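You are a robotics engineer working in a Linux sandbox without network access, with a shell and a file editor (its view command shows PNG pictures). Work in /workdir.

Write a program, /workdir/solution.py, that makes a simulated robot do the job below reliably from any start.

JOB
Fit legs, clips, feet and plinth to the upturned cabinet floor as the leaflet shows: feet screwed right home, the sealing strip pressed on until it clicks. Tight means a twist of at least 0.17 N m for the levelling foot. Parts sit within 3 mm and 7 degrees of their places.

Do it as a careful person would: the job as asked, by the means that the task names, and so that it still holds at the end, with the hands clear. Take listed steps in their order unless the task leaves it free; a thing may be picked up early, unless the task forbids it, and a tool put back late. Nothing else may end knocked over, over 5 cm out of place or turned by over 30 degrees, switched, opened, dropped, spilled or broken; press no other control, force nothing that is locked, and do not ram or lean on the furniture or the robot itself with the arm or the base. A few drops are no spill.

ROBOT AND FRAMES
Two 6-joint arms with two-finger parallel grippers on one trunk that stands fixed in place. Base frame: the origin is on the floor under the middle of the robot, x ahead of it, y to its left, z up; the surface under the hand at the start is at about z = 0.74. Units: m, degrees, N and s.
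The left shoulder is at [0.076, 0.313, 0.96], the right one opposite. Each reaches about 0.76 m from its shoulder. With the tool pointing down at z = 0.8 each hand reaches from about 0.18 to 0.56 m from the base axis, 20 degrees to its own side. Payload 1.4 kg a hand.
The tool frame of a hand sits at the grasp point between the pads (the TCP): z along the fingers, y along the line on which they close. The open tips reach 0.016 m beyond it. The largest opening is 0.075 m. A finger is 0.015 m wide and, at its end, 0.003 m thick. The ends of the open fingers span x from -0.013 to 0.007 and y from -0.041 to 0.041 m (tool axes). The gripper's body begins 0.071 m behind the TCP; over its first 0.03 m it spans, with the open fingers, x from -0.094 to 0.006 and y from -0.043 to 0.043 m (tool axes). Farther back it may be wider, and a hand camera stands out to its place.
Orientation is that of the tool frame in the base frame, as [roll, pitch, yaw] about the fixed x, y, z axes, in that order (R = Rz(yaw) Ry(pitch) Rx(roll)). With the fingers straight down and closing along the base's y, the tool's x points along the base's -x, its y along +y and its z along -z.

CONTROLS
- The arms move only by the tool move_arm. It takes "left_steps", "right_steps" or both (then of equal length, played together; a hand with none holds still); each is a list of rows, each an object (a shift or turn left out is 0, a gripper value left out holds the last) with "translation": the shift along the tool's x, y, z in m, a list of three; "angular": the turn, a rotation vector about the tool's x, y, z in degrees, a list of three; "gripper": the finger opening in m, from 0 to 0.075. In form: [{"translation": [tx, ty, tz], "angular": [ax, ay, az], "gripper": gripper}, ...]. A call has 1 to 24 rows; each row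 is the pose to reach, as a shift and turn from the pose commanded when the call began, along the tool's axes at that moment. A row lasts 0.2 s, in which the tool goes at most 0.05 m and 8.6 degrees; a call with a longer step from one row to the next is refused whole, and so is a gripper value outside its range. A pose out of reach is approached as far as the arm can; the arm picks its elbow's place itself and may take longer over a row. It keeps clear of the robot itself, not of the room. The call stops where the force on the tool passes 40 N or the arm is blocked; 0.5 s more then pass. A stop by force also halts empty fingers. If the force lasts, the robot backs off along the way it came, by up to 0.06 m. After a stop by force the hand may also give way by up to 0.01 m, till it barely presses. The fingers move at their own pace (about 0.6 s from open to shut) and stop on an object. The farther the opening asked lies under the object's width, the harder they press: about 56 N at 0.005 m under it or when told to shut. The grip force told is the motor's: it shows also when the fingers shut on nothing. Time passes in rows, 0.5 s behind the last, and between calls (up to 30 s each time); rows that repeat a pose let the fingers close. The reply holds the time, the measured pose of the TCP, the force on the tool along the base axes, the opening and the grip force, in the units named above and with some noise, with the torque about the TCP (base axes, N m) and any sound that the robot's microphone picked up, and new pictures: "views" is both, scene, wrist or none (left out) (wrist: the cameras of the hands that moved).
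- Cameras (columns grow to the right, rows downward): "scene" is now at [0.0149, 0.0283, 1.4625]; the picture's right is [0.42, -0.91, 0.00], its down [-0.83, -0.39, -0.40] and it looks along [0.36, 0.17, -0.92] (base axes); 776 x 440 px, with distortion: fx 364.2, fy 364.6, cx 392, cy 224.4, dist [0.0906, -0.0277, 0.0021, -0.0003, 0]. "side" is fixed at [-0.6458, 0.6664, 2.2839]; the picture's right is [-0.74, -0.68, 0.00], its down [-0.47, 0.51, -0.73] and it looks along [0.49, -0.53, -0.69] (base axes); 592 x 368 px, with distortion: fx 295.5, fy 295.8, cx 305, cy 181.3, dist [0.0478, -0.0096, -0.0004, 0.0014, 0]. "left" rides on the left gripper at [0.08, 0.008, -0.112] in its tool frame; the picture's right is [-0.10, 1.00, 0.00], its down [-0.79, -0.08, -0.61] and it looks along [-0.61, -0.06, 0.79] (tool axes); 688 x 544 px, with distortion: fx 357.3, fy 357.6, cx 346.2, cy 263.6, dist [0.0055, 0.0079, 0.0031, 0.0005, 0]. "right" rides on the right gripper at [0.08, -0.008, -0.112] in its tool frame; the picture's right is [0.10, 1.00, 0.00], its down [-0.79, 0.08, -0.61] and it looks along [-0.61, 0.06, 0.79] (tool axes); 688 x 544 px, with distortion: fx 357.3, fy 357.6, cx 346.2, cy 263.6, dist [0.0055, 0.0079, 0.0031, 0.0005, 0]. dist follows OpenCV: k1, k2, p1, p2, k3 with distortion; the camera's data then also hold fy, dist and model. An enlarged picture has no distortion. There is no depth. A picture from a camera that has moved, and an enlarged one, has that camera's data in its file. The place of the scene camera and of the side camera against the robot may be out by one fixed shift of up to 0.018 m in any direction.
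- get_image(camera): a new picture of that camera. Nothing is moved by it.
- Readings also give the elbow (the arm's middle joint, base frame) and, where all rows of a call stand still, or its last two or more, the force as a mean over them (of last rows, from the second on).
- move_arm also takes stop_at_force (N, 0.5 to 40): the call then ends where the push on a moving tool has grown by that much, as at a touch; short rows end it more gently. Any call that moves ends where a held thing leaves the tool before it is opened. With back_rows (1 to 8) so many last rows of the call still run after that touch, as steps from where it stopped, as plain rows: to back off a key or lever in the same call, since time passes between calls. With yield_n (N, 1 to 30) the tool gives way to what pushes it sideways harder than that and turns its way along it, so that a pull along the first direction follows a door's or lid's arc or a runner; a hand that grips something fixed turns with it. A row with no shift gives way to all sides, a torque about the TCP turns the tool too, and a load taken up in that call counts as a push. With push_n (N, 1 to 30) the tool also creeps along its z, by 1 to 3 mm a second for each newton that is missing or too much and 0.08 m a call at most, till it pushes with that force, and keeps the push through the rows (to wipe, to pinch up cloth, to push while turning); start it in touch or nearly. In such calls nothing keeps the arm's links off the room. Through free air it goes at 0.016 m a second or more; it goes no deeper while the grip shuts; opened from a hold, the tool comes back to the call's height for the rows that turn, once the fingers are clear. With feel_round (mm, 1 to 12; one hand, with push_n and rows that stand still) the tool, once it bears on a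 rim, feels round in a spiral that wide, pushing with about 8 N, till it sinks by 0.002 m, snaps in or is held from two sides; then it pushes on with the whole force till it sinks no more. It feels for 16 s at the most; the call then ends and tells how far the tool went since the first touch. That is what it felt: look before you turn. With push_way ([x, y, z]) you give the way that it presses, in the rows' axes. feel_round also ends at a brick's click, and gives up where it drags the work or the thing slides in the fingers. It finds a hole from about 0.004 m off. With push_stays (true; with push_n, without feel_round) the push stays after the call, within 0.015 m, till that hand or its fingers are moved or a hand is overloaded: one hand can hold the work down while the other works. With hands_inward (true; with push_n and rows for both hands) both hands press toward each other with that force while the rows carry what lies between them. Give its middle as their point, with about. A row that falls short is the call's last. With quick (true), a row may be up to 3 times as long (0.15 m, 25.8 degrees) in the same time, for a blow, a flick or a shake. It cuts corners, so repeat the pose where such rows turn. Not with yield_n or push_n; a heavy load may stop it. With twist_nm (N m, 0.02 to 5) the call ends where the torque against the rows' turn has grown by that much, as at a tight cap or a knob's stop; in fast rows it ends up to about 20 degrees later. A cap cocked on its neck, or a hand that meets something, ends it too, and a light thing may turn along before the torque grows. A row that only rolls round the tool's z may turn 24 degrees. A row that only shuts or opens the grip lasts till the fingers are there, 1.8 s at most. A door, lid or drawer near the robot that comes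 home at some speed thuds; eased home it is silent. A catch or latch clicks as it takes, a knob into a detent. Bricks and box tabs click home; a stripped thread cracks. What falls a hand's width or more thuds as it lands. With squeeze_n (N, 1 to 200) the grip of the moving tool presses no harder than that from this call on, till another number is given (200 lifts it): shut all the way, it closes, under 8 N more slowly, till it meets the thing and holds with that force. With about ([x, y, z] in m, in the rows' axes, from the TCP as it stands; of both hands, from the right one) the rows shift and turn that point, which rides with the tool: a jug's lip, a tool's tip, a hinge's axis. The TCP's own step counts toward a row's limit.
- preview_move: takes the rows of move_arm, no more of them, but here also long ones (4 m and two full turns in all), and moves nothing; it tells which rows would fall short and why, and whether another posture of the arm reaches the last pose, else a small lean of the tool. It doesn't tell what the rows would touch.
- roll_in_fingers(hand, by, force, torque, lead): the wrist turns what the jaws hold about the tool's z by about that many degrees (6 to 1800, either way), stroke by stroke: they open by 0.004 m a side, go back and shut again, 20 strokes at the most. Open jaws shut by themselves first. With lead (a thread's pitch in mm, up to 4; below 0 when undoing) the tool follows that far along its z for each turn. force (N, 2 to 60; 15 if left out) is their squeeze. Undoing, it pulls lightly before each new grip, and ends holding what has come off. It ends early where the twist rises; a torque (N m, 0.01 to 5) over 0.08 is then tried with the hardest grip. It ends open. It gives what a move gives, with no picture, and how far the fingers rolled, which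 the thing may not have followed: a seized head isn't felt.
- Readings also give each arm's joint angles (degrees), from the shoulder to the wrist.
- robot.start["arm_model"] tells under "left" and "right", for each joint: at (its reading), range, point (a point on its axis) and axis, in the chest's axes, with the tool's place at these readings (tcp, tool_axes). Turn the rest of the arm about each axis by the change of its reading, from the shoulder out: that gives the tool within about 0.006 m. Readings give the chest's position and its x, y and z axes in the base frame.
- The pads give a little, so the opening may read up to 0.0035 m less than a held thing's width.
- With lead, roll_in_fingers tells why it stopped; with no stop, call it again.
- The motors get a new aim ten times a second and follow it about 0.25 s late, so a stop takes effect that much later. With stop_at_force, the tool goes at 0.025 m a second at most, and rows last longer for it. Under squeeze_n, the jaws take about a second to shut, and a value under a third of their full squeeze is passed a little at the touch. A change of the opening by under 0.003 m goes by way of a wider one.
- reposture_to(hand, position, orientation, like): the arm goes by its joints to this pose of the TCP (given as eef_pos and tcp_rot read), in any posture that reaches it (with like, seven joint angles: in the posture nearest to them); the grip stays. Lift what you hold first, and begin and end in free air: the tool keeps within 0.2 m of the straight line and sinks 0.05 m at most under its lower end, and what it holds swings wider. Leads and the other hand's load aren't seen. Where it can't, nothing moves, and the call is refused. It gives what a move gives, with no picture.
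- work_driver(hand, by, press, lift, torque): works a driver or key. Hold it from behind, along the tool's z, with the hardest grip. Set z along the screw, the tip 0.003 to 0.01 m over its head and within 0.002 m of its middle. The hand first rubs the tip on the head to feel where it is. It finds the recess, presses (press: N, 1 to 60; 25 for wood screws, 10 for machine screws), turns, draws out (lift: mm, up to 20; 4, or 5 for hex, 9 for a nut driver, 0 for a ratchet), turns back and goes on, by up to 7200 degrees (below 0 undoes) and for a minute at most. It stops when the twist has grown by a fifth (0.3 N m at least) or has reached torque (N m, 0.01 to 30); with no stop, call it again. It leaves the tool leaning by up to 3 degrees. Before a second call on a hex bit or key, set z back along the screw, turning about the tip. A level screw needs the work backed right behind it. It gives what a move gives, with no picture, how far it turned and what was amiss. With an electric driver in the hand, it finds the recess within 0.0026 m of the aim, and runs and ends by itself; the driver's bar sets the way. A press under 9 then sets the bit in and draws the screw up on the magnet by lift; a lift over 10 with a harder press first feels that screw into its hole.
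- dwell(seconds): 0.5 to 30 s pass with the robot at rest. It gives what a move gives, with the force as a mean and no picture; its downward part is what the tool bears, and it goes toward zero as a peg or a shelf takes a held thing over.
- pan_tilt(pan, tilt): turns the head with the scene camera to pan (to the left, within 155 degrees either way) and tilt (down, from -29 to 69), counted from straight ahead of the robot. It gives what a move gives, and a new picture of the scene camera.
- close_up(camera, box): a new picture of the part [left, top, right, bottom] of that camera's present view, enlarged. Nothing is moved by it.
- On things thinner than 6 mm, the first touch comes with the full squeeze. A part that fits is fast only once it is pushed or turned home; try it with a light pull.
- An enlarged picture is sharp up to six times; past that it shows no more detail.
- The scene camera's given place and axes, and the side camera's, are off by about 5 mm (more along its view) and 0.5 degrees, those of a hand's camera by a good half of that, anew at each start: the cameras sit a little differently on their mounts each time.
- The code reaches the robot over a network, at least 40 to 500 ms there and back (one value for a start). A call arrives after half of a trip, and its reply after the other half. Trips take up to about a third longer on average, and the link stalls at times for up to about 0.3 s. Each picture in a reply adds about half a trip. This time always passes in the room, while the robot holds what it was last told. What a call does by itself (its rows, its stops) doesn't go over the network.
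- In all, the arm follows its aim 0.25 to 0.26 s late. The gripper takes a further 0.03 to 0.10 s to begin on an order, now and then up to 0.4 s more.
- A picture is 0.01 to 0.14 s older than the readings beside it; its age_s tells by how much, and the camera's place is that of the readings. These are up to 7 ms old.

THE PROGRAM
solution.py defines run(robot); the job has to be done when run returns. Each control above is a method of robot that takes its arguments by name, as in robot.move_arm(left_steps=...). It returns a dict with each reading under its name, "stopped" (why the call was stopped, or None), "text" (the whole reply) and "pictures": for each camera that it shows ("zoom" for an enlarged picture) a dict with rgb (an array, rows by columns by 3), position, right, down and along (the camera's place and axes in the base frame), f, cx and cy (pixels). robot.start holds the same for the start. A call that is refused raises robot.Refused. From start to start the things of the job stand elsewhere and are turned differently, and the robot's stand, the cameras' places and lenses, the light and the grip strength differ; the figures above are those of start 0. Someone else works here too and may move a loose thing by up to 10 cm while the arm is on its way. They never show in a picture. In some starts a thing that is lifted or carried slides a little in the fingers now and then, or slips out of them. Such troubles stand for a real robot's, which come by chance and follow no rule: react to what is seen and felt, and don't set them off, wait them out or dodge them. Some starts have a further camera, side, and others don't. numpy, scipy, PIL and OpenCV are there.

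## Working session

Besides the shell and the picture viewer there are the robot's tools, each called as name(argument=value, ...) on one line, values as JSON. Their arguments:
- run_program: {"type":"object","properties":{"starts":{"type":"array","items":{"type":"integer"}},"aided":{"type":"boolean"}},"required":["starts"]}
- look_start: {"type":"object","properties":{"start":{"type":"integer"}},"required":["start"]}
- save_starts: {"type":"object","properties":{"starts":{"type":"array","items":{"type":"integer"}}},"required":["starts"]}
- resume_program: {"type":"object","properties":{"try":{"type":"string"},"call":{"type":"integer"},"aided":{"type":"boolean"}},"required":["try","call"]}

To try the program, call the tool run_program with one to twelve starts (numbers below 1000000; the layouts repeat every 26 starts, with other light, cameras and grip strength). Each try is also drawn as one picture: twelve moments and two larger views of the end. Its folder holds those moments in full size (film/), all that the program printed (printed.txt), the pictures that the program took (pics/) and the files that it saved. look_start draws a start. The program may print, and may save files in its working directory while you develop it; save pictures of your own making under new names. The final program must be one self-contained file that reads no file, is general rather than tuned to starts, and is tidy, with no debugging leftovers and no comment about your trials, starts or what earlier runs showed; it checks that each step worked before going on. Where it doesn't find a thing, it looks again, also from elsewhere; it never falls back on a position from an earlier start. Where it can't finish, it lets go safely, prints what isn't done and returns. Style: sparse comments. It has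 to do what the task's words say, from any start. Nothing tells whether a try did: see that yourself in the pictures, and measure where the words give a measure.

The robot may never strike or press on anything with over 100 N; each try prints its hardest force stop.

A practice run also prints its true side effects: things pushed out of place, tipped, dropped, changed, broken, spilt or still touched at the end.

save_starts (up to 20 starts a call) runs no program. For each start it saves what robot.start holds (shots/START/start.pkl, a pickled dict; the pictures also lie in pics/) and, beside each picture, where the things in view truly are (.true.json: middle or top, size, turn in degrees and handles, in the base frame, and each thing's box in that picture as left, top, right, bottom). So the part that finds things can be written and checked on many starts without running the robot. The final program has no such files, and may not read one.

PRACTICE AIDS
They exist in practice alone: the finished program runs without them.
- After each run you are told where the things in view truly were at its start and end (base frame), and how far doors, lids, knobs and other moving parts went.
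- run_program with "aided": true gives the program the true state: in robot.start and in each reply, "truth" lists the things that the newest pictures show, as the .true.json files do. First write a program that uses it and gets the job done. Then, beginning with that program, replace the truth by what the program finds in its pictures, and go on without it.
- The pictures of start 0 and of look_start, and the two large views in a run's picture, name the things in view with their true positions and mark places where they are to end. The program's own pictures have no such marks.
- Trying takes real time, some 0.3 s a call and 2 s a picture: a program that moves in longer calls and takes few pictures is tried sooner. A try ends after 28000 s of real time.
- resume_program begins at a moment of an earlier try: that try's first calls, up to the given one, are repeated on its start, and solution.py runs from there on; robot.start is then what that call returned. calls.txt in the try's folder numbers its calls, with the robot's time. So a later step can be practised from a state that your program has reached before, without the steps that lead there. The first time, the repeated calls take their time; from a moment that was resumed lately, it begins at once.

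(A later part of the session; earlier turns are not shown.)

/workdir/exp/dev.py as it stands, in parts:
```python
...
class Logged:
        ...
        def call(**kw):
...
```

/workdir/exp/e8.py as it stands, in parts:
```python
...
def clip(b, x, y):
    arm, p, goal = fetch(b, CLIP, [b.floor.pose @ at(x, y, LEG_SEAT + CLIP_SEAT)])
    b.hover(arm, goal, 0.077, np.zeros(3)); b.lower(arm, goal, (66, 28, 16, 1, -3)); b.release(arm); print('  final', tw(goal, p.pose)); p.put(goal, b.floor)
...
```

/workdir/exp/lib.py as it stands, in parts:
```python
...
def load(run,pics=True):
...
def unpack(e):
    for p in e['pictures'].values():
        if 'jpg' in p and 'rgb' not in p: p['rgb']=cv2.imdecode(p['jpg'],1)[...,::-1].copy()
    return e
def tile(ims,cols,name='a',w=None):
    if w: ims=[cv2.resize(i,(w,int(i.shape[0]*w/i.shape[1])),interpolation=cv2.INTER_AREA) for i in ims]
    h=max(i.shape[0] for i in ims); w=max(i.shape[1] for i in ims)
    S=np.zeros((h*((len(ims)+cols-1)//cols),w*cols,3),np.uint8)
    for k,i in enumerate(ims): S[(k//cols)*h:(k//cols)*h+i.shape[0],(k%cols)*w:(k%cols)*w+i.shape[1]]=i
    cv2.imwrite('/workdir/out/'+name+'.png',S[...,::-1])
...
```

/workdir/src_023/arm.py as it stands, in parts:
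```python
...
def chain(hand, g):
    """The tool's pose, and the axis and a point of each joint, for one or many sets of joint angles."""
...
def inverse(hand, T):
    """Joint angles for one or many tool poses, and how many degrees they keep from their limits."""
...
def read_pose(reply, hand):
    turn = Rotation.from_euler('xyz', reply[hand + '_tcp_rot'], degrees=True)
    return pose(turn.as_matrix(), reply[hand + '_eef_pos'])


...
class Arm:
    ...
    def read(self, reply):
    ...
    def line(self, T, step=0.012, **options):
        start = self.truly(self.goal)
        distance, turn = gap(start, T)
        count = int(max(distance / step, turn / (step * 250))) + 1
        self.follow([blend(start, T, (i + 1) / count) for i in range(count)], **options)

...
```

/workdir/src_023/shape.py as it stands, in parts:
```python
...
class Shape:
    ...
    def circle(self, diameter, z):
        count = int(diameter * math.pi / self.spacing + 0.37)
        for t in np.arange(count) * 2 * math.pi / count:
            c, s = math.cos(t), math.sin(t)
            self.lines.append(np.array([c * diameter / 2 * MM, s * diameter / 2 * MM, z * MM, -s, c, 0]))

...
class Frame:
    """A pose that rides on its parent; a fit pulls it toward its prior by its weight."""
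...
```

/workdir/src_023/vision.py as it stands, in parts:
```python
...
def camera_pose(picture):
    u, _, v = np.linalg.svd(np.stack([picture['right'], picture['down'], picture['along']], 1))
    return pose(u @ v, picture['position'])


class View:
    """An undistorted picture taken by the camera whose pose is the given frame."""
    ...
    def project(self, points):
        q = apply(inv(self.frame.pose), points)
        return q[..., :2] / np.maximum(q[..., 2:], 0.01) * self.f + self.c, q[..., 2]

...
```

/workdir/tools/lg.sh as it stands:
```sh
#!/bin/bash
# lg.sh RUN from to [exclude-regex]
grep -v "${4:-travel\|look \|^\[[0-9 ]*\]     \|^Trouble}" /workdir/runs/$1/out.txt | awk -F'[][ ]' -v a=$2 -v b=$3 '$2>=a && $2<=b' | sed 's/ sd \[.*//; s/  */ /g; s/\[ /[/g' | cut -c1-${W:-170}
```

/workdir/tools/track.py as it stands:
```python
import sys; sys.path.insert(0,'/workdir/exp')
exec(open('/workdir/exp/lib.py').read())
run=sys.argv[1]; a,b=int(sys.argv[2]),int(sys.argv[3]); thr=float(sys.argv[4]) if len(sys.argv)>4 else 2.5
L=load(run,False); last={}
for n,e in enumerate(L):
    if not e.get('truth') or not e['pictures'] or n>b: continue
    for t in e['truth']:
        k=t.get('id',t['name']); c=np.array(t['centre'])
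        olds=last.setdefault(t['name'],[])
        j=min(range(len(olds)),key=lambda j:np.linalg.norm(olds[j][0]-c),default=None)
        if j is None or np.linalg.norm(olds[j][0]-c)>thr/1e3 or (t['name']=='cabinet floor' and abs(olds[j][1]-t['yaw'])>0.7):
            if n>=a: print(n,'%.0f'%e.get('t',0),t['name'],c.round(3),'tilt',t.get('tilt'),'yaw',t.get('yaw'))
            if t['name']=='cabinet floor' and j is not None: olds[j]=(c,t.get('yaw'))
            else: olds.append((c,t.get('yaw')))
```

View /workdir/out/a.png

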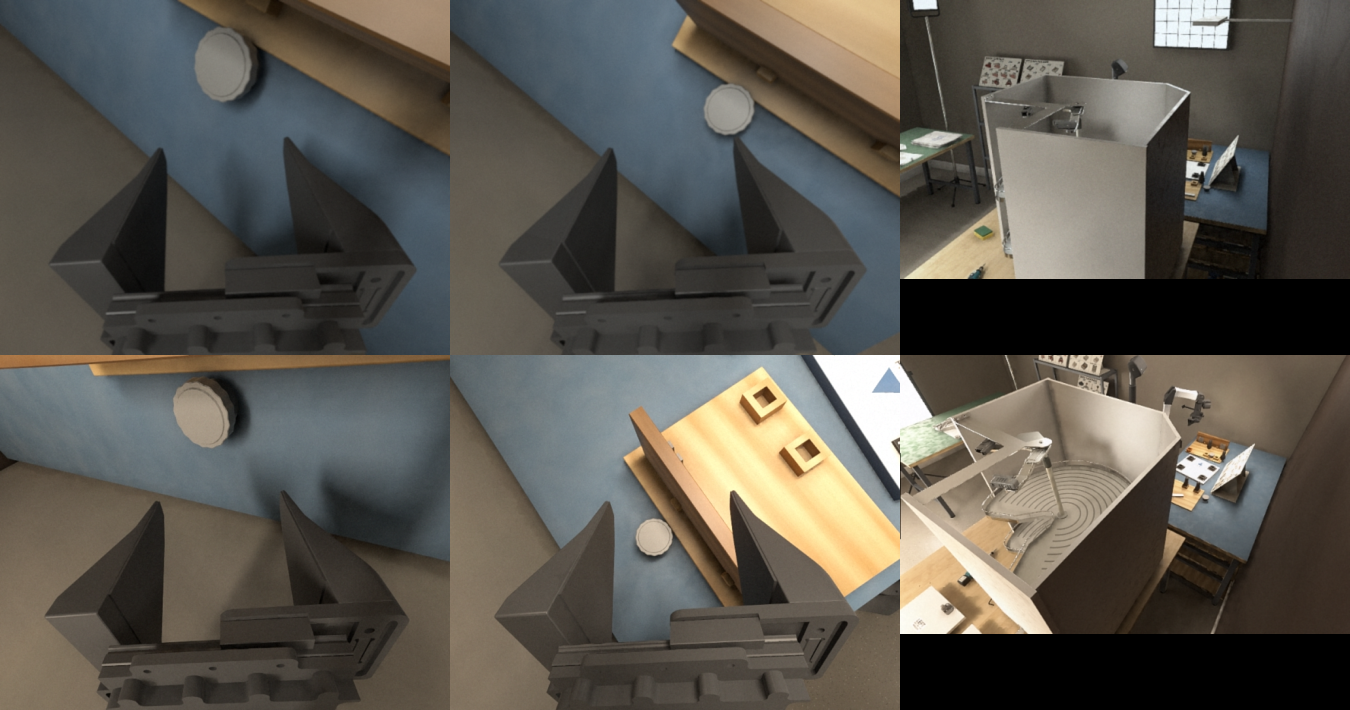

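```bash
cd /workdir; cat > /tmp/a.py <<'E'
exec(open('/workdir/exp/lib.py').read())
ims=[]
for run in ('024_start14','024_start22','024_start6','024_start18'):
    L=load(run,False)
    for n,e in enumerate(L):
        if 'scene' in e['pictures'] and (n==0):
            p=unpack(e)['pictures']['scene']; v=View(p,Frame(camera_pose(p))); im=(255*(p['rgb']/255.)**0.55).astype(np.uint8); im=cv2.resize(im,None,fx=2,fy=2,interpolation=cv2.INTER_CUBIC)
            for h in ('right',):
                g=inverse(h,read_pose(e,h))[0]; T,ax,pts=chain(h,g)
                P=lambda q:tuple((v.project(np.array(q))[0]*2).astype(int).tolist())
                for a,b in zip(pts[1:5],pts[2:6]): cv2.line(im,P(a),P(b),(0,255,0),1)
                for k in range(-2,6): cv2.circle(im,P(pts[4]+0.02*k*ax[4]),3,(255,0,0) if k>0 else (0,0,255),-1)
                for k in (-2,-1,1,2): cv2.circle(im,P(pts[3]+0.02*k*ax[3]),3,(255,255,0),-1)
                c=np.array(P(pts[4])); x0,y0=np.clip(c-[280,220],0,[im.shape[1]-560,im.shape[0]-440]); ims.append(im[y0:y0+440,x0:x0+560])
tile(ims,2)
E
python3 /tmp/a.py
```

```text
(no output)
```

View /workdir/out/a.png

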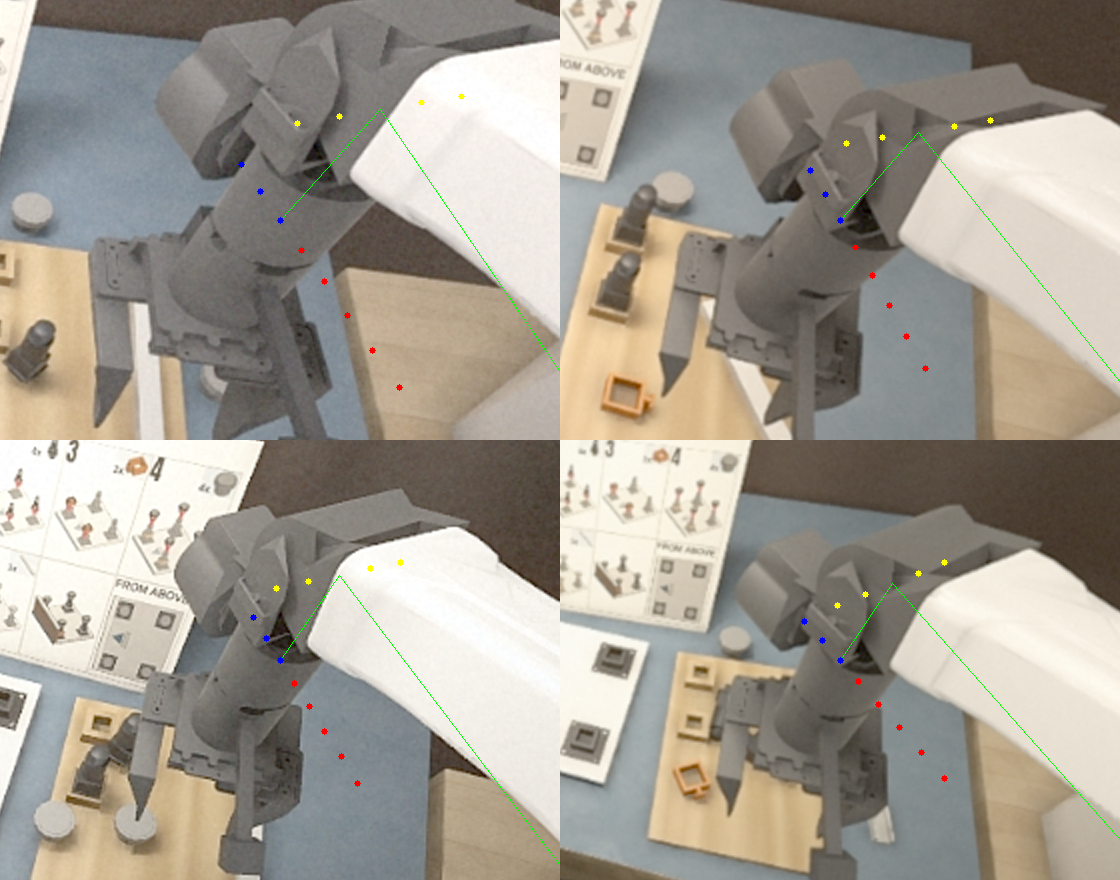

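```bash
cd /workdir; cat > /tmp/a.py <<'E'
exec(open('/workdir/exp/lib.py').read())
ims=[]
for f in ('02_75s','04_125s','06_207s','07_255s','10_490s','05_156s'):
    im=cv2.imread(f'/workdir/runs/024_start24/film/{f}.png')[...,::-1]; ims.append((255*(im/255.)**0.55).astype(np.uint8))
print(ims[0].shape)
tile(ims,2,w=640)
E
python3 /tmp/a.py
```

```text
(400, 640, 3)
```

View /workdir/out/a.png

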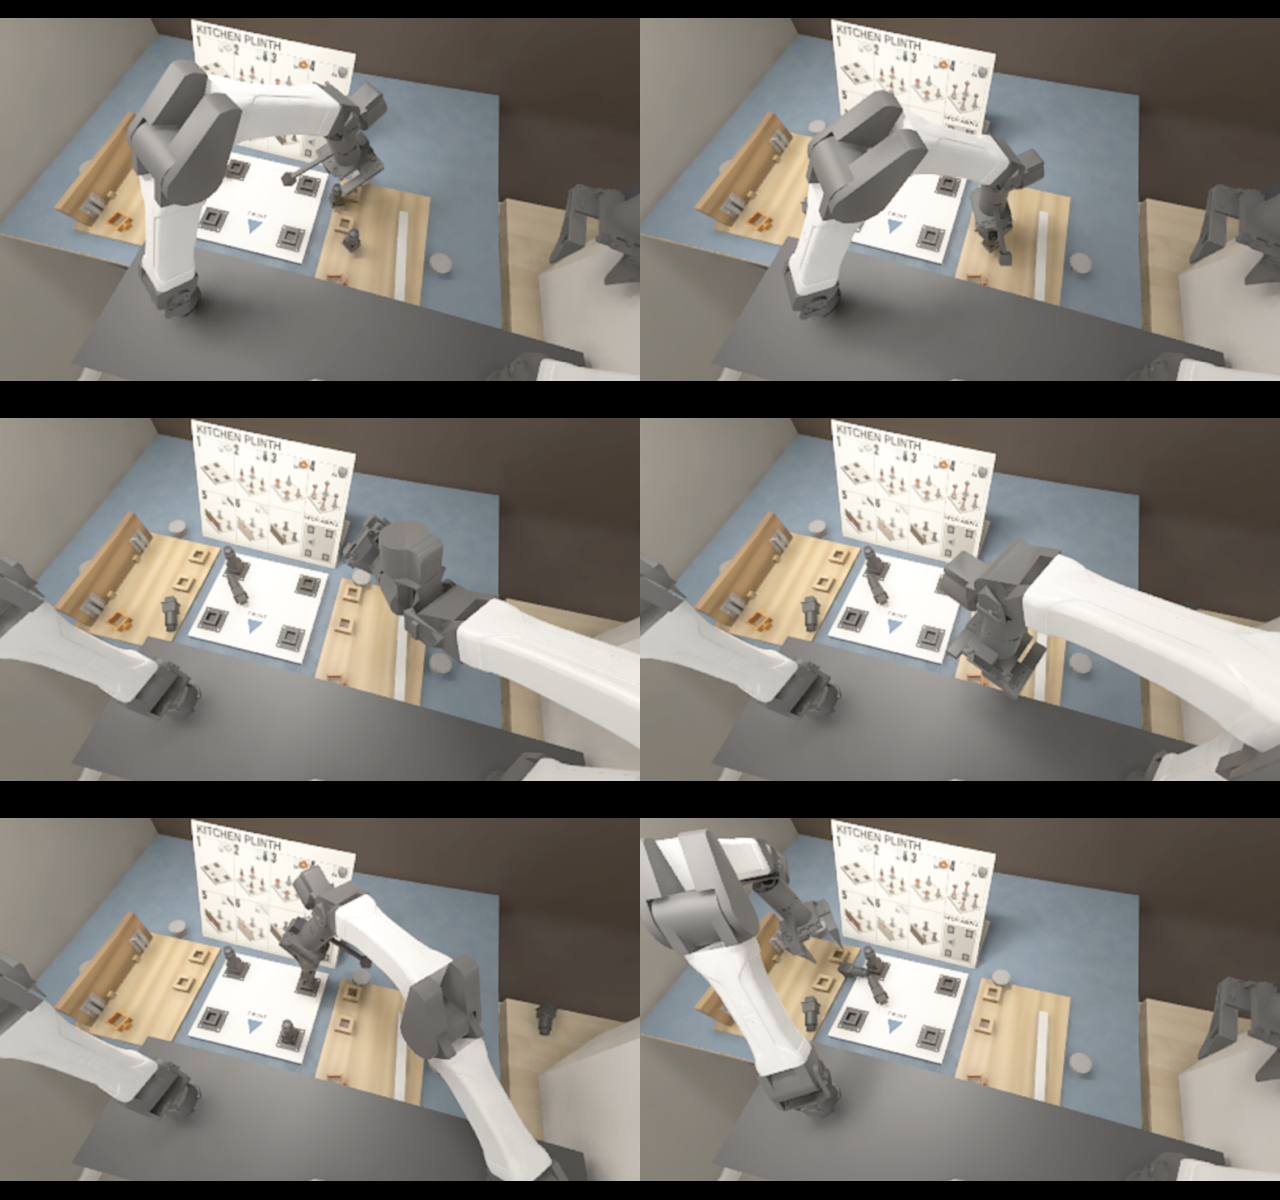

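```bash
cd /workdir; export W=150; for a in "7 440 452" "0 410 419" "22 215 224" "18 310 347"; do set -- $a; echo == $1; tools/lg.sh 024_start$1 $2 $3 "travel\|look \|^\[[0-9 ]*\]     \|^Trouble\|overview\|REPORT\|entry" | awk '/refit/{n++; if(n>2)next} !/refit/{n=0} {print}'; done; cat tools/dj.py
```

```text
== 7
[441 1182] refit foot 0.91 56 score 16 [-0.08 -0. 0. 0.02 0.08 0.08]
[441 1182] TIGHT truth: d [1. -0. 0.] tilt 0/0
[441 1182] FETCH foot [0.52 -0.13 0.76] right cost 7.9 truth: d [1. 1. -2.] tilt 0/1
[444 1195] examine foot q 1.53 ev 0.79 moved [0.18 -1.24 0.15] 1 deg truth: d [1. 3. -2.] tilt 0/1
[444 1195] plan right cost 7.9 grasp [2.07 0. 33.73] w 49/61 tilt in part 15 world 16 take 2.4
[445 1199] examine foot q 1.61 ev 0.99 moved [-0.34 1.06 -0.98] 4 deg truth: d [1. 1. -1.] tilt 0/0
[450 1208] at [-0.09 0.22 -0.15 -0.3 0.61 1.96] [-0.9 -1.1 0.6]
[451 1210] shut 47.6 of 49.0 50.6 [0.5 0.9 2.2]
[452 1213] refit foot 0.27 45 score 2 [0.32 1.48 -0.03 -1.26 0.51 1.17]
[452 1213] refit foot 0.24 45 score -4 [0.15 -0.72 -0.02 -0.04 0.33 0.15]
[452 1213] TROUBLE the foot is not seen in the hand <- advance:2186 fetch:2222 take:2247 check_load:1880
== 0
[410 924] refit foot 0.85 60 score 28 [0.17 -0.13 -0. 0.01 0. 0.14]
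[410 924] TIGHT truth: d [1. 0. 0.] tilt 0/0
[410 924] FETCH foot [0.21 0. 0.77] left cost 5.2 truth: d [1. 2. -2.] tilt 0/4
[411 929] examine foot q 1.86 ev 0.99 moved [-0.2 0.14 -1.15] 3 deg truth: d [2. 2. -1.] tilt 0/1
[411 929] plan left cost 5.3 grasp [0. 0. 27.] w 49/61 tilt in part 0 world 1 take 3.3
[412 934] examine: hidden
[417 940] at [0.02 -0.2 -0.07 0.03 0.27 0.28] [0.4 -1. 0.3]
[418 942] shut 47.5 of 49.0 56.0 [-0.9 2.1 3.8]
[419 943] refit foot 0.32 22 score -2 [-0.04 -0.4 -0. 0.77 0.92 -0.3 ]
[419 943] refit foot 0.32 22 score -2 [-0.06 -0.41 -0. 0.8 0.93 -0.32]
[419 943] TROUBLE the foot is not seen in the hand <- advance:2186 fetch:2222 take:2247 check_load:1880
== 22
[215 416] refit clip 0.97 37 score 38 [0.73 -1.83 0.22 -1.47 -0.32 -0.06]
[215 416] FITTED clip truth: d [-0. 1. 1.] tilt 0/0
[215 416] FETCH foot [0.52 0.42 0.77] left cost 2.0 truth: d [-3. 3. -1.] tilt 0/1
[216 419] examine foot q 1.73 ev 0.92 moved [-1.72 1.02 0.6 ] 1 deg truth: d [-1. 2. -1.] tilt 0/0
[216 419] plan left cost 2.0 grasp [-0.78 0. 26.9 ] w 49/61 tilt in part 15 world 15 take 1.1
[217 422] examine foot q 1.65 ev 0.92 moved [0.35 0.16 -0.33] 6 deg truth: d [-1. 1. -1.] tilt 0/1
[222 429] at [0.21 0.14 -0.05 0.92 -0.4 0.4 ] [0.4 -0.1 0.7]
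[223 431] shut 48.5 of 49.0 55.3 [-0.6 0.9 2.8]
[224 433] refit foot 0.40 58 score -1 [-0.09 0.23 0. 0.11 0. 1.95]
[224 433] refit foot 0.37 59 score 4 [0.1 -0.19 0. 1.02 0.05 0.79]
[224 433] TROUBLE the foot is not seen in the hand <- advance:2186 fetch:2222 take:2247 check_load:1880
== 18
[315 658] stroke 177 total 1086 w 47.7 F [1.4 -0.2 5.4] M [-0.11 0.1 0.65] None 
[317 662] refit foot 0.91 56 score 24 [-0.43 0.11 0. 0.11 0.16 0.13]
[317 662] TIGHT truth: d [-1. 0. 0.] tilt 0/0
[317 662] FETCH foot [0.61 0.56 0.77] left cost 7.8 truth: d [-2. -1. -1.] tilt 0/0
[318 665] examine foot q 0.00 ev -0.03 moved [-30.74 26.07 -2.59] 178 deg truth: d [-26. 13. 2.] tilt 0/178
[319 670] examine foot q 0.00 ev 0.10 moved [-6.75 -17.67 34.66] 69 deg truth: d [23. -31. -47.] tilt 0/67
[319 670] TROUBLE the foot is not where it was <- advance:2186 fetch:2201 visit:1918 examine:1904
[328 680] FETCH foot [0.53 0.62 0.77] left cost 5.9 truth: d [-2. -2. 0.] tilt 0/1
[329 686] examine foot q 1.74 ev 0.97 moved [-2.94 1.61 1.32] 1 deg truth: d [1. -3. -1.] tilt 0/1
[329 686] plan left cost 5.5 grasp [-0.39 -1.45 26.6 ] w 49/61 tilt in part 30 world 31 take 3.2
[330 688] examine foot q 1.73 ev 0.96 moved [-0.08 -0.28 0.33] 4 deg truth: d [1. -3. -1.] tilt 0/0
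[335 696] at [-0.15 -0.07 -0.2 -0.68 -0.34 -1.51] [1. -0.7 0.3]
[336 697] shut 48.6 of 49.0 50.2 [0.8 0.6 5.3]
[337 699] refit foot 0.66 47 score 24 [-1.22 -0.22 -0.01 -0.22 -2.3 -0.03]
[337 699] refit foot 0.68 47 score 25 [-1.36 -0.12 -0.01 -0.28 -2.45 0.05]
[337 699] DELIVER foot left [('insert', 3.4), ('insert', 2.1), ('insert', 3.6)]
[338 704] refit foot 0.27 15 score 26 [-1.54 0.6 -0.01 -0.4 -1.65 -0.24]
[338 704] refit foot 0.33 15 score -32 [1.87 -0.52 -0.01 2.62 9.07 19.63]
[338 704] TROUBLE the foot is not seen in the hand <- advance:2180 deliver:2325 insert:2387 check_load:1880
[346 710] DELIVER foot left [('insert', 3.4), ('insert', 2.3), ('insert', 3.6)]
[347 716] refit foot 0.41 44 score -9 [-3.69 0.26 -0.02 -0.55 -4.43 1.24]
[347 716] refit foot 0.16 37 score -40 [1.46 -0.34 -0.2 2.1 -5.19 -2.8 ]
[347 716] TROUBLE the foot is not seen in the hand <- advance:2180 deliver:2325 insert:2387 check_load:1880
import sys,glob,cv2,numpy as np
run=sys.argv[1]; fs=[f for k in sys.argv[2].split(',') for f in sorted(glob.glob(f'/workdir/runs/{run}/d{int(k):03d}*'))]
w=int(sys.argv[3]) if len(sys.argv)>3 else 560; cols=int(sys.argv[4]) if len(sys.argv)>4 else 3
ims=[]
for f in fs:
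    i=cv2.imread(f); i=cv2.resize(i,(w,int(i.shape[0]*w/i.shape[1])),interpolation=cv2.INTER_AREA); cv2.putText(i,f.split('/')[-1][1:-4],(4,16),0,.55,(0,255,255),2); ims.append(i)
h=max(i.shape[0] for i in ims); S=np.zeros((h*((len(ims)+cols-1)//cols),w*min(cols,len(ims)),3),np.uint8)
for k,i in enumerate(ims): S[(k//cols)*h:(k//cols)*h+i.shape[0],(k%cols)*w:(k%cols)*w+w]=i
cv2.imwrite('/workdir/out/a.png',S)
```

```bash
cd /workdir; cat > tools/dc.py <<'E'
# dc.py RUNNO s:call[:k],... [w cols] -> first debug jpg of each call
import sys,glob,cv2,numpy as np
w=int(sys.argv[3]) if len(sys.argv)>3 else 450; cols=int(sys.argv[4]) if len(sys.argv)>4 else 3
ims=[]
for it in sys.argv[2].split(','):
    s,c,*k=it.split(':'); f=sorted(glob.glob(f'/workdir/runs/{sys.argv[1]}_start{s}/d*_c{c}_*'))[int(k[0]) if k else 0]
    i=cv2.imread(f); i=cv2.resize(i,(w,int(i.shape[0]*w/i.shape[1])),interpolation=cv2.INTER_AREA); cv2.putText(i,'s'+s+' '+f.split('/')[-1][5:-4],(4,16),0,.55,(0,255,255),2); ims.append(i)
h=max(i.shape[0] for i in ims); S=np.zeros((h*((len(ims)+cols-1)//cols),w*min(cols,len(ims)),3),np.uint8)
for k,i in enumerate(ims): S[(k//cols)*h:(k//cols)*h+i.shape[0],(k%cols)*w:(k%cols)*w+w]=i
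cv2.imwrite('/workdir/out/a.png',S)
E
python3 tools/dc.py 024 7:452,0:419,22:224,18:337,18:338,18:347 500
```

```text
(no output)
```

View /workdir/out/a.png

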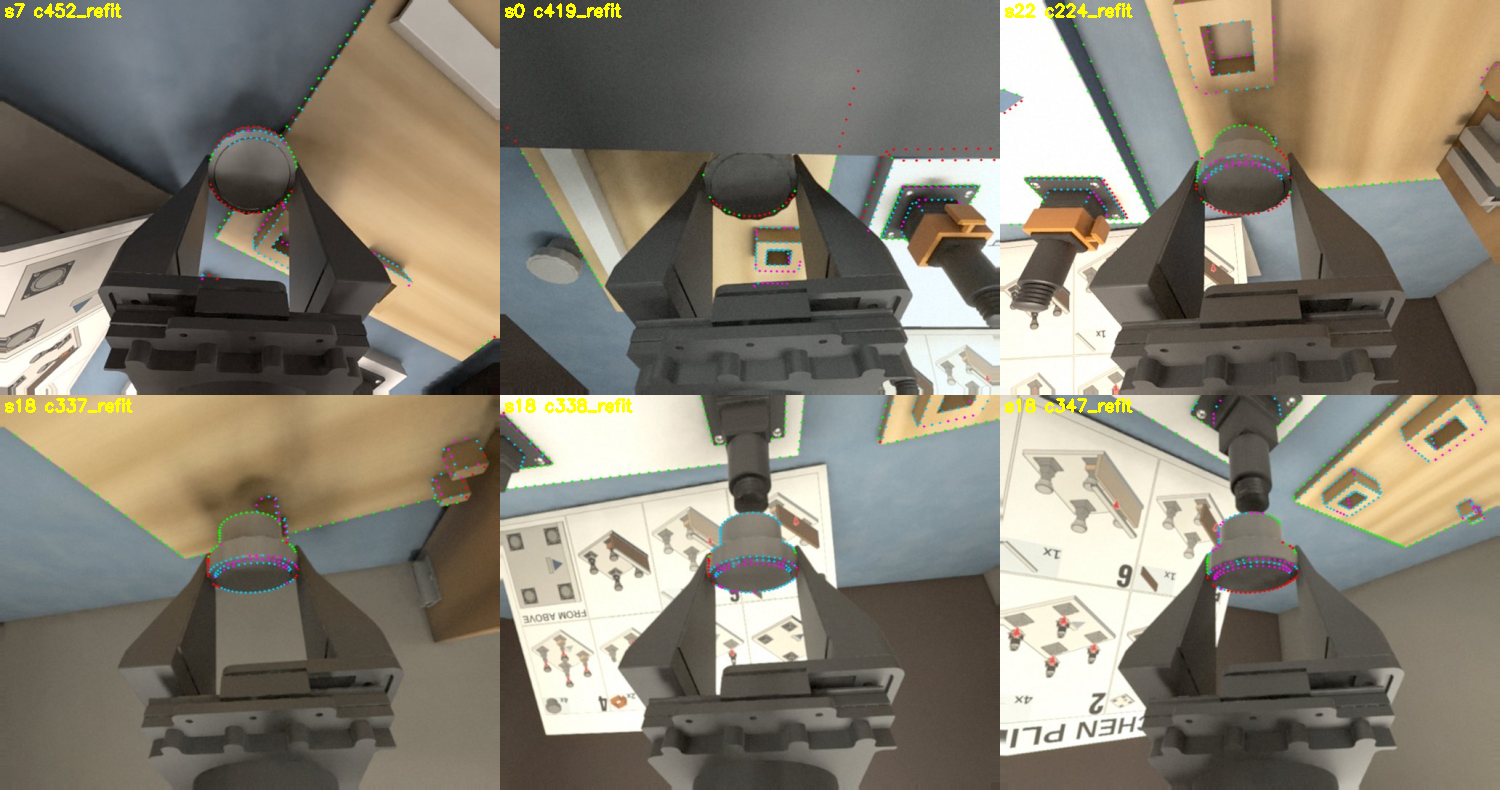

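```bash
cd /workdir; sed -n 1,200p src/vision.py
```

```text
# ---------------------------------------------------------------- fitting shapes to pictures

# For each material, lit and shaded: log brightness, warmth and hue against white, then their spreads.
LOOKS = np.array([
    [[-1.15, -0.012, 0.008, 0.42, 0.022, 0.016], [-1.85, 0.05, 0.005, 0.33, 0.065, 0.035]],
    [[0.00, -0.03, 0.000, 0.15, 0.035, 0.018], [-0.60, 0.00, 0.000, 0.40, 0.040, 0.018]],
    [[-0.60, -0.28, -0.010, 0.15, 0.030, 0.020], [-1.50, -0.26, 0.000, 0.25, 0.050, 0.030]],
    [[-0.48, 0.215, -0.064, 0.14, 0.028, 0.016], [-1.05, 0.24, -0.058, 0.35, 0.055, 0.020]],
    [[-0.85, 0.24, -0.003, 0.28, 0.040, 0.017], [-1.15, 0.35, -0.030, 0.22, 0.030, 0.018]],
    [[-0.65, 0.45, -0.010, 0.17, 0.070, 0.045], [-1.45, 0.59, -0.020, 0.33, 0.100, 0.060]],
    [[-0.45, 0.00, 0.000, 0.19, 0.018, 0.012], [-1.05, 0.07, -0.005, 0.28, 0.065, 0.018]],
    [[-0.17, -0.012, -0.004, 0.13, 0.018, 0.012], [-0.55, 0.03, -0.003, 0.25, 0.040, 0.014]],
    [[-0.70, 0.03, 0.000, 0.25, 0.035, 0.015], [-1.30, 0.06, 0.000, 0.28, 0.045, 0.020]],
    [[-1.30, 0.00, 0.000, 0.50, 0.050, 0.030], [-1.30, 0.00, 0.000, 0.50, 0.050, 0.030]],
    [[-0.82, -0.16, -0.030, 0.16, 0.020, 0.015], [-1.45, -0.15, -0.025, 0.35, 0.040, 0.025]],
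    [[-0.80, 0.00, 0.000, 0.90, 0.300, 0.100], [-0.80, 0.00, 0.000, 0.90, 0.300, 0.100]]], np.float32)
TONES = LOOKS[:, 0, :3]
EMPHASIS, SHADE = np.array([1.0, 3.4, 3.0], np.float32), np.array([0.6, 0, 0])
DICE = np.random.default_rng(0)


def tones(rgb):
    log = np.log(np.maximum(rgb, 0) + np.float32(14))
    return log @ np.array([[1 / 3, 0.5, 0.77], [1 / 3, 0, -1.41], [1 / 3, -0.5, 0.64]], np.float32)


def likelihoods(tone):
    """The log likelihood of each material at each pixel of a white-balanced picture."""
    planes = np.ascontiguousarray(np.moveaxis(tone, -1, 0))

    def likelihood(look):
        miss = sum(((plane - mean) / spread) ** 2 for plane, mean, spread in zip(planes, look, look[3:]))
        return -np.log(look[3:]).sum() - 5.5 * np.log1p(miss / 8)

    return np.stack([np.maximum(likelihood(lit), likelihood(shaded)) for lit, shaded in LOOKS])


def camera_pose(picture):
    u, _, v = np.linalg.svd(np.stack([picture['right'], picture['down'], picture['along']], 1))
    return pose(u @ v, picture['position'])


class View:
    """An undistorted picture taken by the camera whose pose is the given frame."""

    def __init__(self, picture, frame):
        self.frame = frame
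        self.f = np.array([picture['f'], picture.get('fy', picture['f'])], float)
        self.c = np.array([picture['cx'], picture['cy']], float) - 0.5
        self.rgb = np.ascontiguousarray(picture['rgb'])
        self.size = np.array(self.rgb.shape[1::-1])
        if 'dist' in picture:
            K = np.array([[self.f[0], 0, self.c[0]], [0, self.f[1], self.c[1]], [0, 0, 1]])
            grid = cv2.initUndistortRectifyMap(K, np.array(picture['dist'], float), None, K,
                                               tuple(self.size), cv2.CV_32FC1)
            self.rgb = cv2.remap(self.rgb, *grid, cv2.INTER_CUBIC, borderMode=cv2.BORDER_REPLICATE)
        self.smooth = cv2.GaussianBlur(self.rgb.astype(np.float32), (0, 0), 0.6)
        self.tones, self.hiders = {2: cv2.pyrDown(tones(self.smooth))}, []
        for blur in (4, 8):
            self.tones[blur] = cv2.pyrDown(self.tones[blur // 2])

    def tone(self, pixels, blur):
        return (tones(lookup(self.smooth, pixels)) if blur == 1 else lookup(self.tones[blur], pixels / blur)) * EMPHASIS

    def project(self, points):
        q = apply(inv(self.frame.pose), points)
        return q[..., :2] / np.maximum(q[..., 2:], 0.01) * self.f + self.c, q[..., 2]

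    def rays(self, pixels):
        q = (np.asarray(pixels, float) - self.c) / self.f
        return unit(np.concatenate([q, np.ones_like(q[..., :1])], -1) @ self.frame.pose[:3, :3].T)

    def ground(self, pixels, z):
        eye, rays = self.frame.pose[:3, 3], self.rays(pixels)
        return eye + rays * (z - eye[2]) / np.minimum(rays[..., 2:], -1e-3)

    def inside(self, pixels, margin=3):
        return ((pixels > margin) & (pixels < self.size - 1 - margin)).all(-1)

    def sees(self, body):
        q = apply(inv(self.frame.pose), body.middle)
        return (abs(q[:2] - (self.size / 2 - self.c) / self.f * q[2])
                < self.size / 2 / self.f * q[2] + 1.6 * body.shape.radius).all()


def lookup(image, pixels):
    flat = pixels.reshape(len(pixels), -1, 2).astype(np.float32)
    out = cv2.remap(image, flat, None, cv2.INTER_LINEAR, borderMode=cv2.BORDER_REPLICATE)
    return out.reshape(pixels.shape[:-1] + image.shape[2:])


def render(view, bodies, stride, box=None):
    """Inverse depth and material of the bodies at every stride-th pixel of a box of the view."""
    low, high = (np.zeros(2, int), (view.size - 1) // stride + 1) if box is None else box
    u, v = (((np.arange(low[i], high[i]) * stride - view.c[i]) / view.f[i]).astype(np.float32) for i in (0, 1))
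    near, label = np.zeros((len(v), len(u)), np.float32), np.full((len(v), len(u)), UNKNOWN, np.uint8)
    to_camera = inv(view.frame.pose)
    for body in bodies:
        T = to_camera @ body.pose
        for planes, (material, corners) in zip(body.shape.planes @ inv(T), body.shape.solids):
            q = apply(T, corners)
            if q[:, 2].max() < 0.01:
                continue
            spots = (q[:, :2] / np.maximum(q[:, 2:], 1e-4) * view.f + view.c) / stride - low
            (a, b), (c, d) = np.clip([spots.min(0), spots.max(0) + 1], 0, high - low).astype(int)
            planes = planes[planes[:, :3].any(1)]
            front = planes[:, 3] > 0
            if a < c and b < d and front.any():
                k = (-planes[:, :3] / (planes[:, 3:] + 1e-12)).astype(np.float32)[:, :, None, None]
                w = (k[:, 0] * u[a:c] + k[:, 2]) + k[:, 1] * v[b:d, None]
                enter = w[front].min(0)
                hit = enter > np.maximum(w[~front].max(0, initial=0), near[b:d, a:c])
                near[b:d, a:c][hit], label[b:d, a:c][hit] = enter[hit], material
    return near, label


def agreement(seen, change):
    """How well a change of tone seen across an edge bears out the expected one, from 0 to 1."""
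    size = np.sqrt(np.einsum('...i,...i', change, change)) + 1e-6
    along = np.einsum('...i,...i', seen, change) / size
    cosine = along / (np.sqrt(np.einsum('...i,...i', seen, seen)) + 1e-6)
    return np.clip(along / np.minimum(0.45 * size, 0.5), 0, 1) * np.clip(cosine / 0.6, 0, 1)


class Edges:
    """The edge points of a body that a view should show, and the change of tone across each."""

    def __init__(self, view, body, bodies, solids, most=260):
        self.view, self.body = view, body
        T, eye = body.pose, view.frame.pose[:3, 3]
        lines = body.shape.edges(apply(inv(T), eye))
        points = apply(T, lines[:, :3])
        pixels, depth = view.project(points)
        along = view.project(points + MM * lines[:, 3:] @ T[:3, :3].T)[0] - pixels
        keep = np.flatnonzero(view.inside(pixels) & (depth > 0.04)
                              & (np.linalg.norm(along, axis=1) > 0.25 * MM * view.f[0] / np.maximum(depth, 0.01)))
        keep = keep[np.linspace(0, len(keep) - 1, min(len(keep), 3 * most)).astype(int)]
        normal = unit(along[keep] @ np.array([[0.0, 1], [-1, 0]]))
        span = np.maximum(1.0, 0.45 * MM * view.f[0] / depth[keep])[:, None]
        rays = view.rays(np.concatenate([pixels[keep] - span * normal, pixels[keep] + span * normal]))
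        far, solid, face = (a.reshape(2, len(keep), *a.shape[1:]) for a in solids.cast(eye, rays))
        hits = eye + rays.reshape(2, -1, 3) * far[..., None]
        own = ((solids.owner[solid] == bodies.index(body))
               & (abs(((hits - points[keep]) * face).sum(-1)) < 0.6 * MM)
               & (np.linalg.norm(hits - points[keep], axis=-1) < 0.012))
        behind = far > np.linalg.norm(points[keep] - eye, axis=1) - 0.002
        material = solids.materials[solid]
        tone = TONES[material] + SHADE * (np.maximum(face[..., 2:], 0) - 1)
        change = (tone[1] - tone[0]) * EMPHASIS
        strong = (np.linalg.norm(change, axis=1) > 0.35) & (material != UNKNOWN).all(0) & (material[0] != material[1])
        crease = ((face[0] * face[1]).sum(1) < 0.8) | (abs(far[0] - far[1]) > 0.02)
        good = np.flatnonzero(own.any(0) & (own | behind).all(0) & (strong | crease))
        good = good[np.linspace(0, len(good) - 1, min(len(good), most)).astype(int)]
        self.local, self.normal = lines[keep[good], :3], normal[good]
        self.change, self.strong, self.materials = change[good], strong[good], material[:, good]
        self.found, self.trust = pixels[keep[good]], np.zeros(len(good))

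    def pixels(self):
        return self.view.project(apply(self.body.pose, self.local))[0]

    def match(self, radius):
        """Finds the picture's edge near each point, within radius pixels."""
        if not len(self.local):
            return
        steps = np.arange(-math.ceil(radius) - 3, math.ceil(radius) + 4.0)
        middle = self.pixels()
        track = middle[:, None] + steps[None, :, None] * self.normal[:, None]
        side = 1.2 * (self.normal @ np.array([[0.0, 1], [-1, 0]]))[:, None]
        profile = sum(lookup(self.view.smooth, track + k * side) for k in (-1, 0, 1)) / 3
        slope = np.linalg.norm(profile[:, 4:-2] - profile[:, 2:-4], axis=-1)
        before = np.linalg.norm(profile[:, 3:-3] - profile[:, 1:-5], axis=-1)
        after = np.linalg.norm(profile[:, 5:-1] - profile[:, 3:-3], axis=-1)
        tone = tones(profile) * EMPHASIS
        seen = tone[:, 5:-1] - tone[:, 1:-5]
        plain = 0.5 * np.clip((np.linalg.norm(seen, axis=-1) - 0.06) / 0.2, 0, 1)
        alike = (self.materials[0] == self.materials[1])[:, None]
        plain = np.where(alike & (np.linalg.norm(seen[..., 1:], axis=-1) > 0.25 + 0.5 * abs(seen[..., 0])), 0, plain)
        score = np.where(self.strong[:, None], agreement(seen, self.change[:, None]), plain)
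        score = score * ((slope >= before) & (slope > after) & (slope > 4)) * self.view.inside(track[:, 3:-3], 2)
        best = (score * np.exp(-0.7 * (steps[3:-3] / radius) ** 2)).argmax(1)
        pick = np.arange(len(best)), best
        fine = 0.5 * (before[pick] - after[pick]) / (before[pick] + after[pick] - 2 * slope[pick] - 1e-6)
        self.found = middle + (steps[3:-3][best] + np.clip(fine, -0.5, 0.5))[:, None] * self.normal
        self.trust = score[pick]

    def misses(self):
        return ((self.found - self.pixels()) * self.normal).sum(1)

    def rows(self, free):
        """How each point moves across its edge with the free frames."""
        C = self.view.frame.pose
        points = apply(self.body.pose, self.local)
        q = apply(inv(C), points)
        n = self.normal * self.view.f / q[:, 2:]
        pull = np.concatenate([n, -(n * q[:, :2]).sum(1, keepdims=True) / q[:, 2:]], 1) @ C[:3, :3].T
        J = np.zeros((len(points), 6 * len(free)))
        for i, frame in enumerate(free):
            sign = int(self.body.rides(frame)) - int(self.view.frame.rides(frame))
            if sign:
```

```bash
cd /workdir; sed -n 200,281p src/vision.py; grep -n "^FOOT" -A6 src/parts.py; cat > /tmp/a.py <<'E'
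import cv2,glob,numpy as np
ims=[]
for s,c in ((7,452),(0,419),(22,224),(18,337),(18,338),(18,347)):
    i=cv2.imread(sorted(glob.glob(f'/workdir/runs/024_start{s}/d*_c{c}_*'))[0])[140:310,250:440]; ims.append(cv2.resize(i,None,fx=2.5,fy=2.5,interpolation=cv2.INTER_CUBIC))
cv2.imwrite('/workdir/out/a.png',np.vstack([np.hstack(ims[:3]),np.hstack(ims[3:])]))
E
python3 /tmp/a.py
```

```text
            if sign:
                T = frame.pose
                J[:, 6 * i:6 * i + 3] = sign * np.cross(points - T[:3, 3], pull) @ T[:3, :3]
                J[:, 6 * i + 3:6 * i + 6] = sign * pull @ T[:3, :3]
        return J


def trace(views, targets, bodies, most=260):
    traced = []
    for view in views:
        solids = Solids(bodies + view.hiders)
        traced += [Edges(view, body, bodies, solids, most) for body in targets if view.sees(body)]
    return [edges for edges in traced if len(edges.local)]


def fit(views, targets, bodies, free, radii=(8, 4, 2.5, 2), most=260):
    """Moves the free frames till the targets' edges lie on those of the pictures."""
    for radius in radii:
        traced = trace(views, targets, bodies, most)
        for edges in traced:
            edges.match(radius)
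        for width in (0.6, 0.4, 0.3):
            H, b = np.zeros((6 * len(free),) * 2), np.zeros(6 * len(free))
            for edges in traced:
                miss, J = edges.misses(), edges.rows(free)
                w = edges.trust / (1 + (miss / (width * radius)) ** 2) ** 2 / max(1.0, 0.4 * radius) ** 2
                H += J.T @ (J * w[:, None])
                b += J.T @ (w * miss)
            for i, frame in enumerate(free):
                own = slice(6 * i, 6 * i + 6)
                H[own, own] += frame.weight
                b[own] += frame.weight @ twist(frame.local, frame.prior)
            for frame, step in zip(free, np.linalg.solve(H, b).reshape(-1, 6)):
                frame.local = twisted(frame.local, step)
    spread = np.linalg.inv(H)
    for i, frame in enumerate(free):
        frame.spread = spread[6 * i:6 * i + 6, 6 * i:6 * i + 6]
    return traced


def support(traced, body=None, within=1.3):
    """The share of the clear edge points that the pictures bear out, and their number."""
    hits = [(edges.trust * (abs(edges.misses()) < within))[edges.strong] > 0.3
            for edges in traced if body is None or edges.body is body]
    hits = np.concatenate(hits) if hits else np.zeros(0)
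    return hits.sum() / max(len(hits), 1), len(hits)


def poses_of(twists):
    T = np.tile(np.eye(4), (len(twists), 1, 1))
    T[:, :3, :3], T[:, :3, 3] = Rotation.from_rotvec(twists[:, :3]).as_matrix(), twists[:, 3:]
    return T


def search(view, traced, frame, spread, count=500):
    """Moves a body, or the camera, to the pose within this spread that the picture bears out best."""
    parts = [(apply(e.body.pose, e.local[e.strong]), e.normal[e.strong], e.change[e.strong]) for e in traced]
    if sum(len(part[0]) for part in parts) < 8:
        return
    points, normal, change = (np.concatenate(part) for part in zip(*parts))
    some = np.linspace(0, len(points) - 1, min(len(points), 130)).astype(int)
    points, normal, change = points[some], normal[some], change[some].astype(np.float32)
    beside = points + view.project(points)[1][:, None] / view.f[0] * (normal @ view.frame.pose[:3, :2].T)
    local = apply(inv(frame.pose), np.concatenate([points, beside])).astype(np.float32)
    seen_from, root = inv(view.frame.pose) @ frame.pose, np.linalg.cholesky(spread)
    best, width, blur = np.zeros((1, 6)), 1.0, 9
    while blur > 1:
        draws = best[np.arange(count) % len(best)] + width * DICE.normal(size=(count, 6))
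        draws[:len(best)] = best
        q = carried((seen_from @ poses_of(draws @ root.T)).astype(np.float32), local)
        spots, across = np.split(q[..., :2] / np.maximum(q[..., 2:], 0.01) * view.f.astype(np.float32)
                                 + view.c.astype(np.float32), 2, 1)
        if width == 1:
            scatter = np.median(spots.std(0).max(-1))
        blur = 2 ** int(np.clip(np.log2(width * scatter / 2.5 + 1e-6), 0, 3))
        across = (across - spots) * (0.5 + blur)
        seen = view.tone(spots + across, blur) - view.tone(spots - across, blur)
        score = (agreement(seen, change) * view.inside(spots)).mean(1) - 0.004 * (draws ** 2).sum(1)
        best = draws[np.argsort(-score)[:count // 25]]
        blur, width = 9 if width * scatter > 2.5 else 1, width * 0.5
    step = poses_of(best[:1] @ root.T)[0]
    frame.local = frame.local @ (inv(step) if frame is view.frame else step)
```

View /workdir/out/a.png

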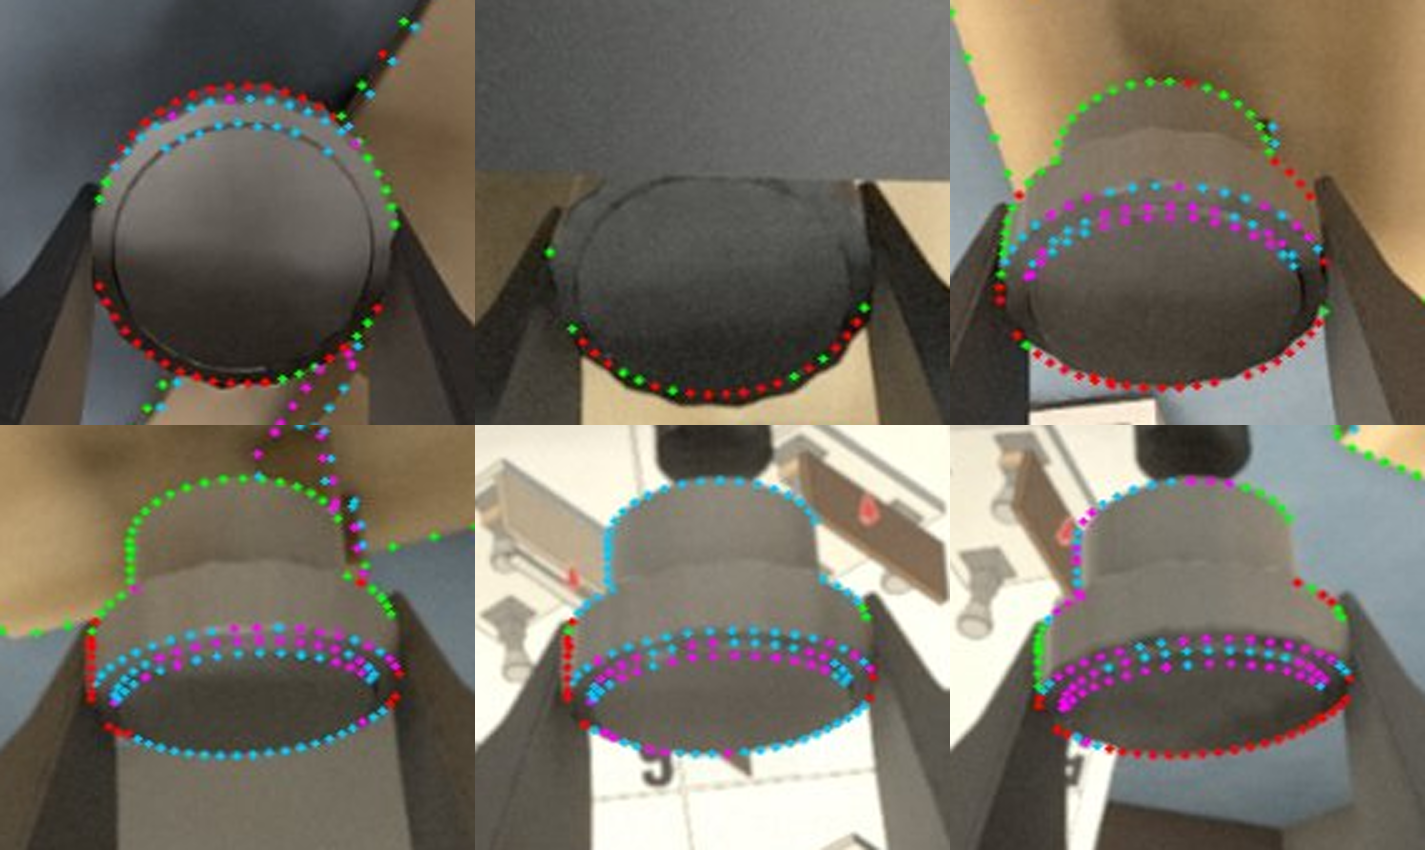

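```bash
cd /workdir; export W=150; X="travel\|look \|^\[[0-9 ]*\]     \|^Trouble\|overview\|REPORT"; tools/lg.sh 024_start25 600 679 "$X" | awk '/refit/{n++; if(n>1)next} !/refit/{n=0} {print}' | grep -v "examine\|entry"; python3 tools/track.py 024_start25 590 679 | tail -12
```

```text
[604 1320] FETCH foot [0.39 0.06 0.77] left cost 6.6 truth: d [0. -1. -0.] tilt 0/0
[606 1330] plan left cost 6.6 grasp [-1.06 -1.06 26.6 ] w 49/61 tilt in part 30 world 30 take 3.1
[612 1342] at [-0.55 -0.22 -0.57 0.32 0.04 -0.55] [0.8 -0.4 0.7]
[613 1344] shut 49.1 of 49.0 55.7 [-1.6 2.2 1.5]
[614 1346] refit foot 0.98 49 score 24 [0.5 -0.6 -0. 0.41 0.31 -1.9 ]
[614 1346] DELIVER foot left [('insert', 3.4)]
[617 1358] refit foot 0.84 49 score 20 [-0.35 0.26 -0.01 0.1 -0.18 -0.21]
[625 1368] stage -3 [0. 0. 0.] [2.2 -1.32 1.1 ] F [-3.5 1.6 2.7] M [0.16 0.21 0. ] 
[628 1372] refit foot 0.71 51 score 18 [-0.63 0.26 0. 0.19 0.45 4.04]
[628 1372] TROUBLE the foot is not in its place <- advance:2180 deliver:2325 insert:2407
[636 1380] there leg [0.43 0.16 0.81] 0.10 283
[636 1380] there foot [0.6 0.36 0.86] 0.23 472
[636 1380] FETCH foot [0.59 0.15 0.87] left cost 7.0 truth: d [-0. 3. -4.] tilt 0/1
[638 1388] plan left cost 6.9 grasp [1.45 -0.39 26.6 ] w 49/61 tilt in part 30 world 29 take 3.0
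[639 1392] plan left cost 5.9 grasp [2.05 -0.55 26.12] w 49/61 tilt in part 45 world 46 take 3.1
[644 1400] at [-0.26 -0.25 -0.21 0.4 -0.69 -0.13] [-0.1 0.7 0.8]
[645 1401] shut 48.8 of 49.0 56.6 [-0.2 0.8 1.8]
[646 1403] refit foot 0.96 46 score 21 [0.11 0.46 0.02 -0.34 -0.13 -0.96]
[646 1403] DELIVER foot left [('insert', 3.9)]
[647 1405] refit foot 0.98 47 score 22 [0.21 0.91 0.01 -0.49 -0.03 -1.06]
[659 1418] stage -3 [0. 0. 0.] [-4.45 5.27 11.11] F [-1.1 1.2 9.8] M [-0.15 0.14 0. ] 
[664 1425] stage -3 [0. 3. 0.] [-5.13 8.15 10.73] F [-1.4 1.6 9.1] M [-0.01 0.23 -0.06] 
[669 1432] stage -3 [0. -3. 0.] [-4.19 1.17 10.53] F [0.1 1.1 9.5] M [-0.07 0.15 -0.06] 
[674 1438] stage -3 [3. 0. 0.] [3.02 1.13 0.1 ] F [-1.2 0.4 1.8] M [0.02 0.07 -0.04] 
[677 1443] refit foot 0.12 51 score -20 [0.64 0.21 -0. 0.13 -0.39 1.03]
[677 1443] TROUBLE the foot is not in its place <- advance:2180 deliver:2325 insert:2407
[679 1450] END cpu 175 mem 464
614 1346 levelling foot [0.39 0.05 0.81] tilt 0 yaw -40.0
617 1358 levelling foot [0.58 0.15 0.89] tilt 2 yaw -166.0
620 1362 levelling foot [0.58 0.15 0.88] tilt 2 yaw -166.0
628 1372 levelling foot [0.59 0.15 0.86] tilt 0 yaw -166.0
646 1403 cabinet leg [0.58 0.15 0.85] tilt 0 yaw -2.0
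646 1403 levelling foot [0.58 0.15 0.91] tilt 0 yaw -166.0
647 1405 cabinet leg [0.58 0.15 0.83] tilt 1 yaw -7.0
647 1405 levelling foot [0.58 0.15 0.89] tilt 1 yaw -171.0
650 1408 cabinet leg [0.58 0.14 0.83] tilt 2 yaw -7.0
650 1408 levelling foot [0.58 0.15 0.89] tilt 2 yaw -171.0
677 1443 cabinet leg [0.52 0.07 0.78] tilt 76 yaw -42.0
677 1443 levelling foot [0.48 0.03 0.79] tilt 76 yaw 142.0
```

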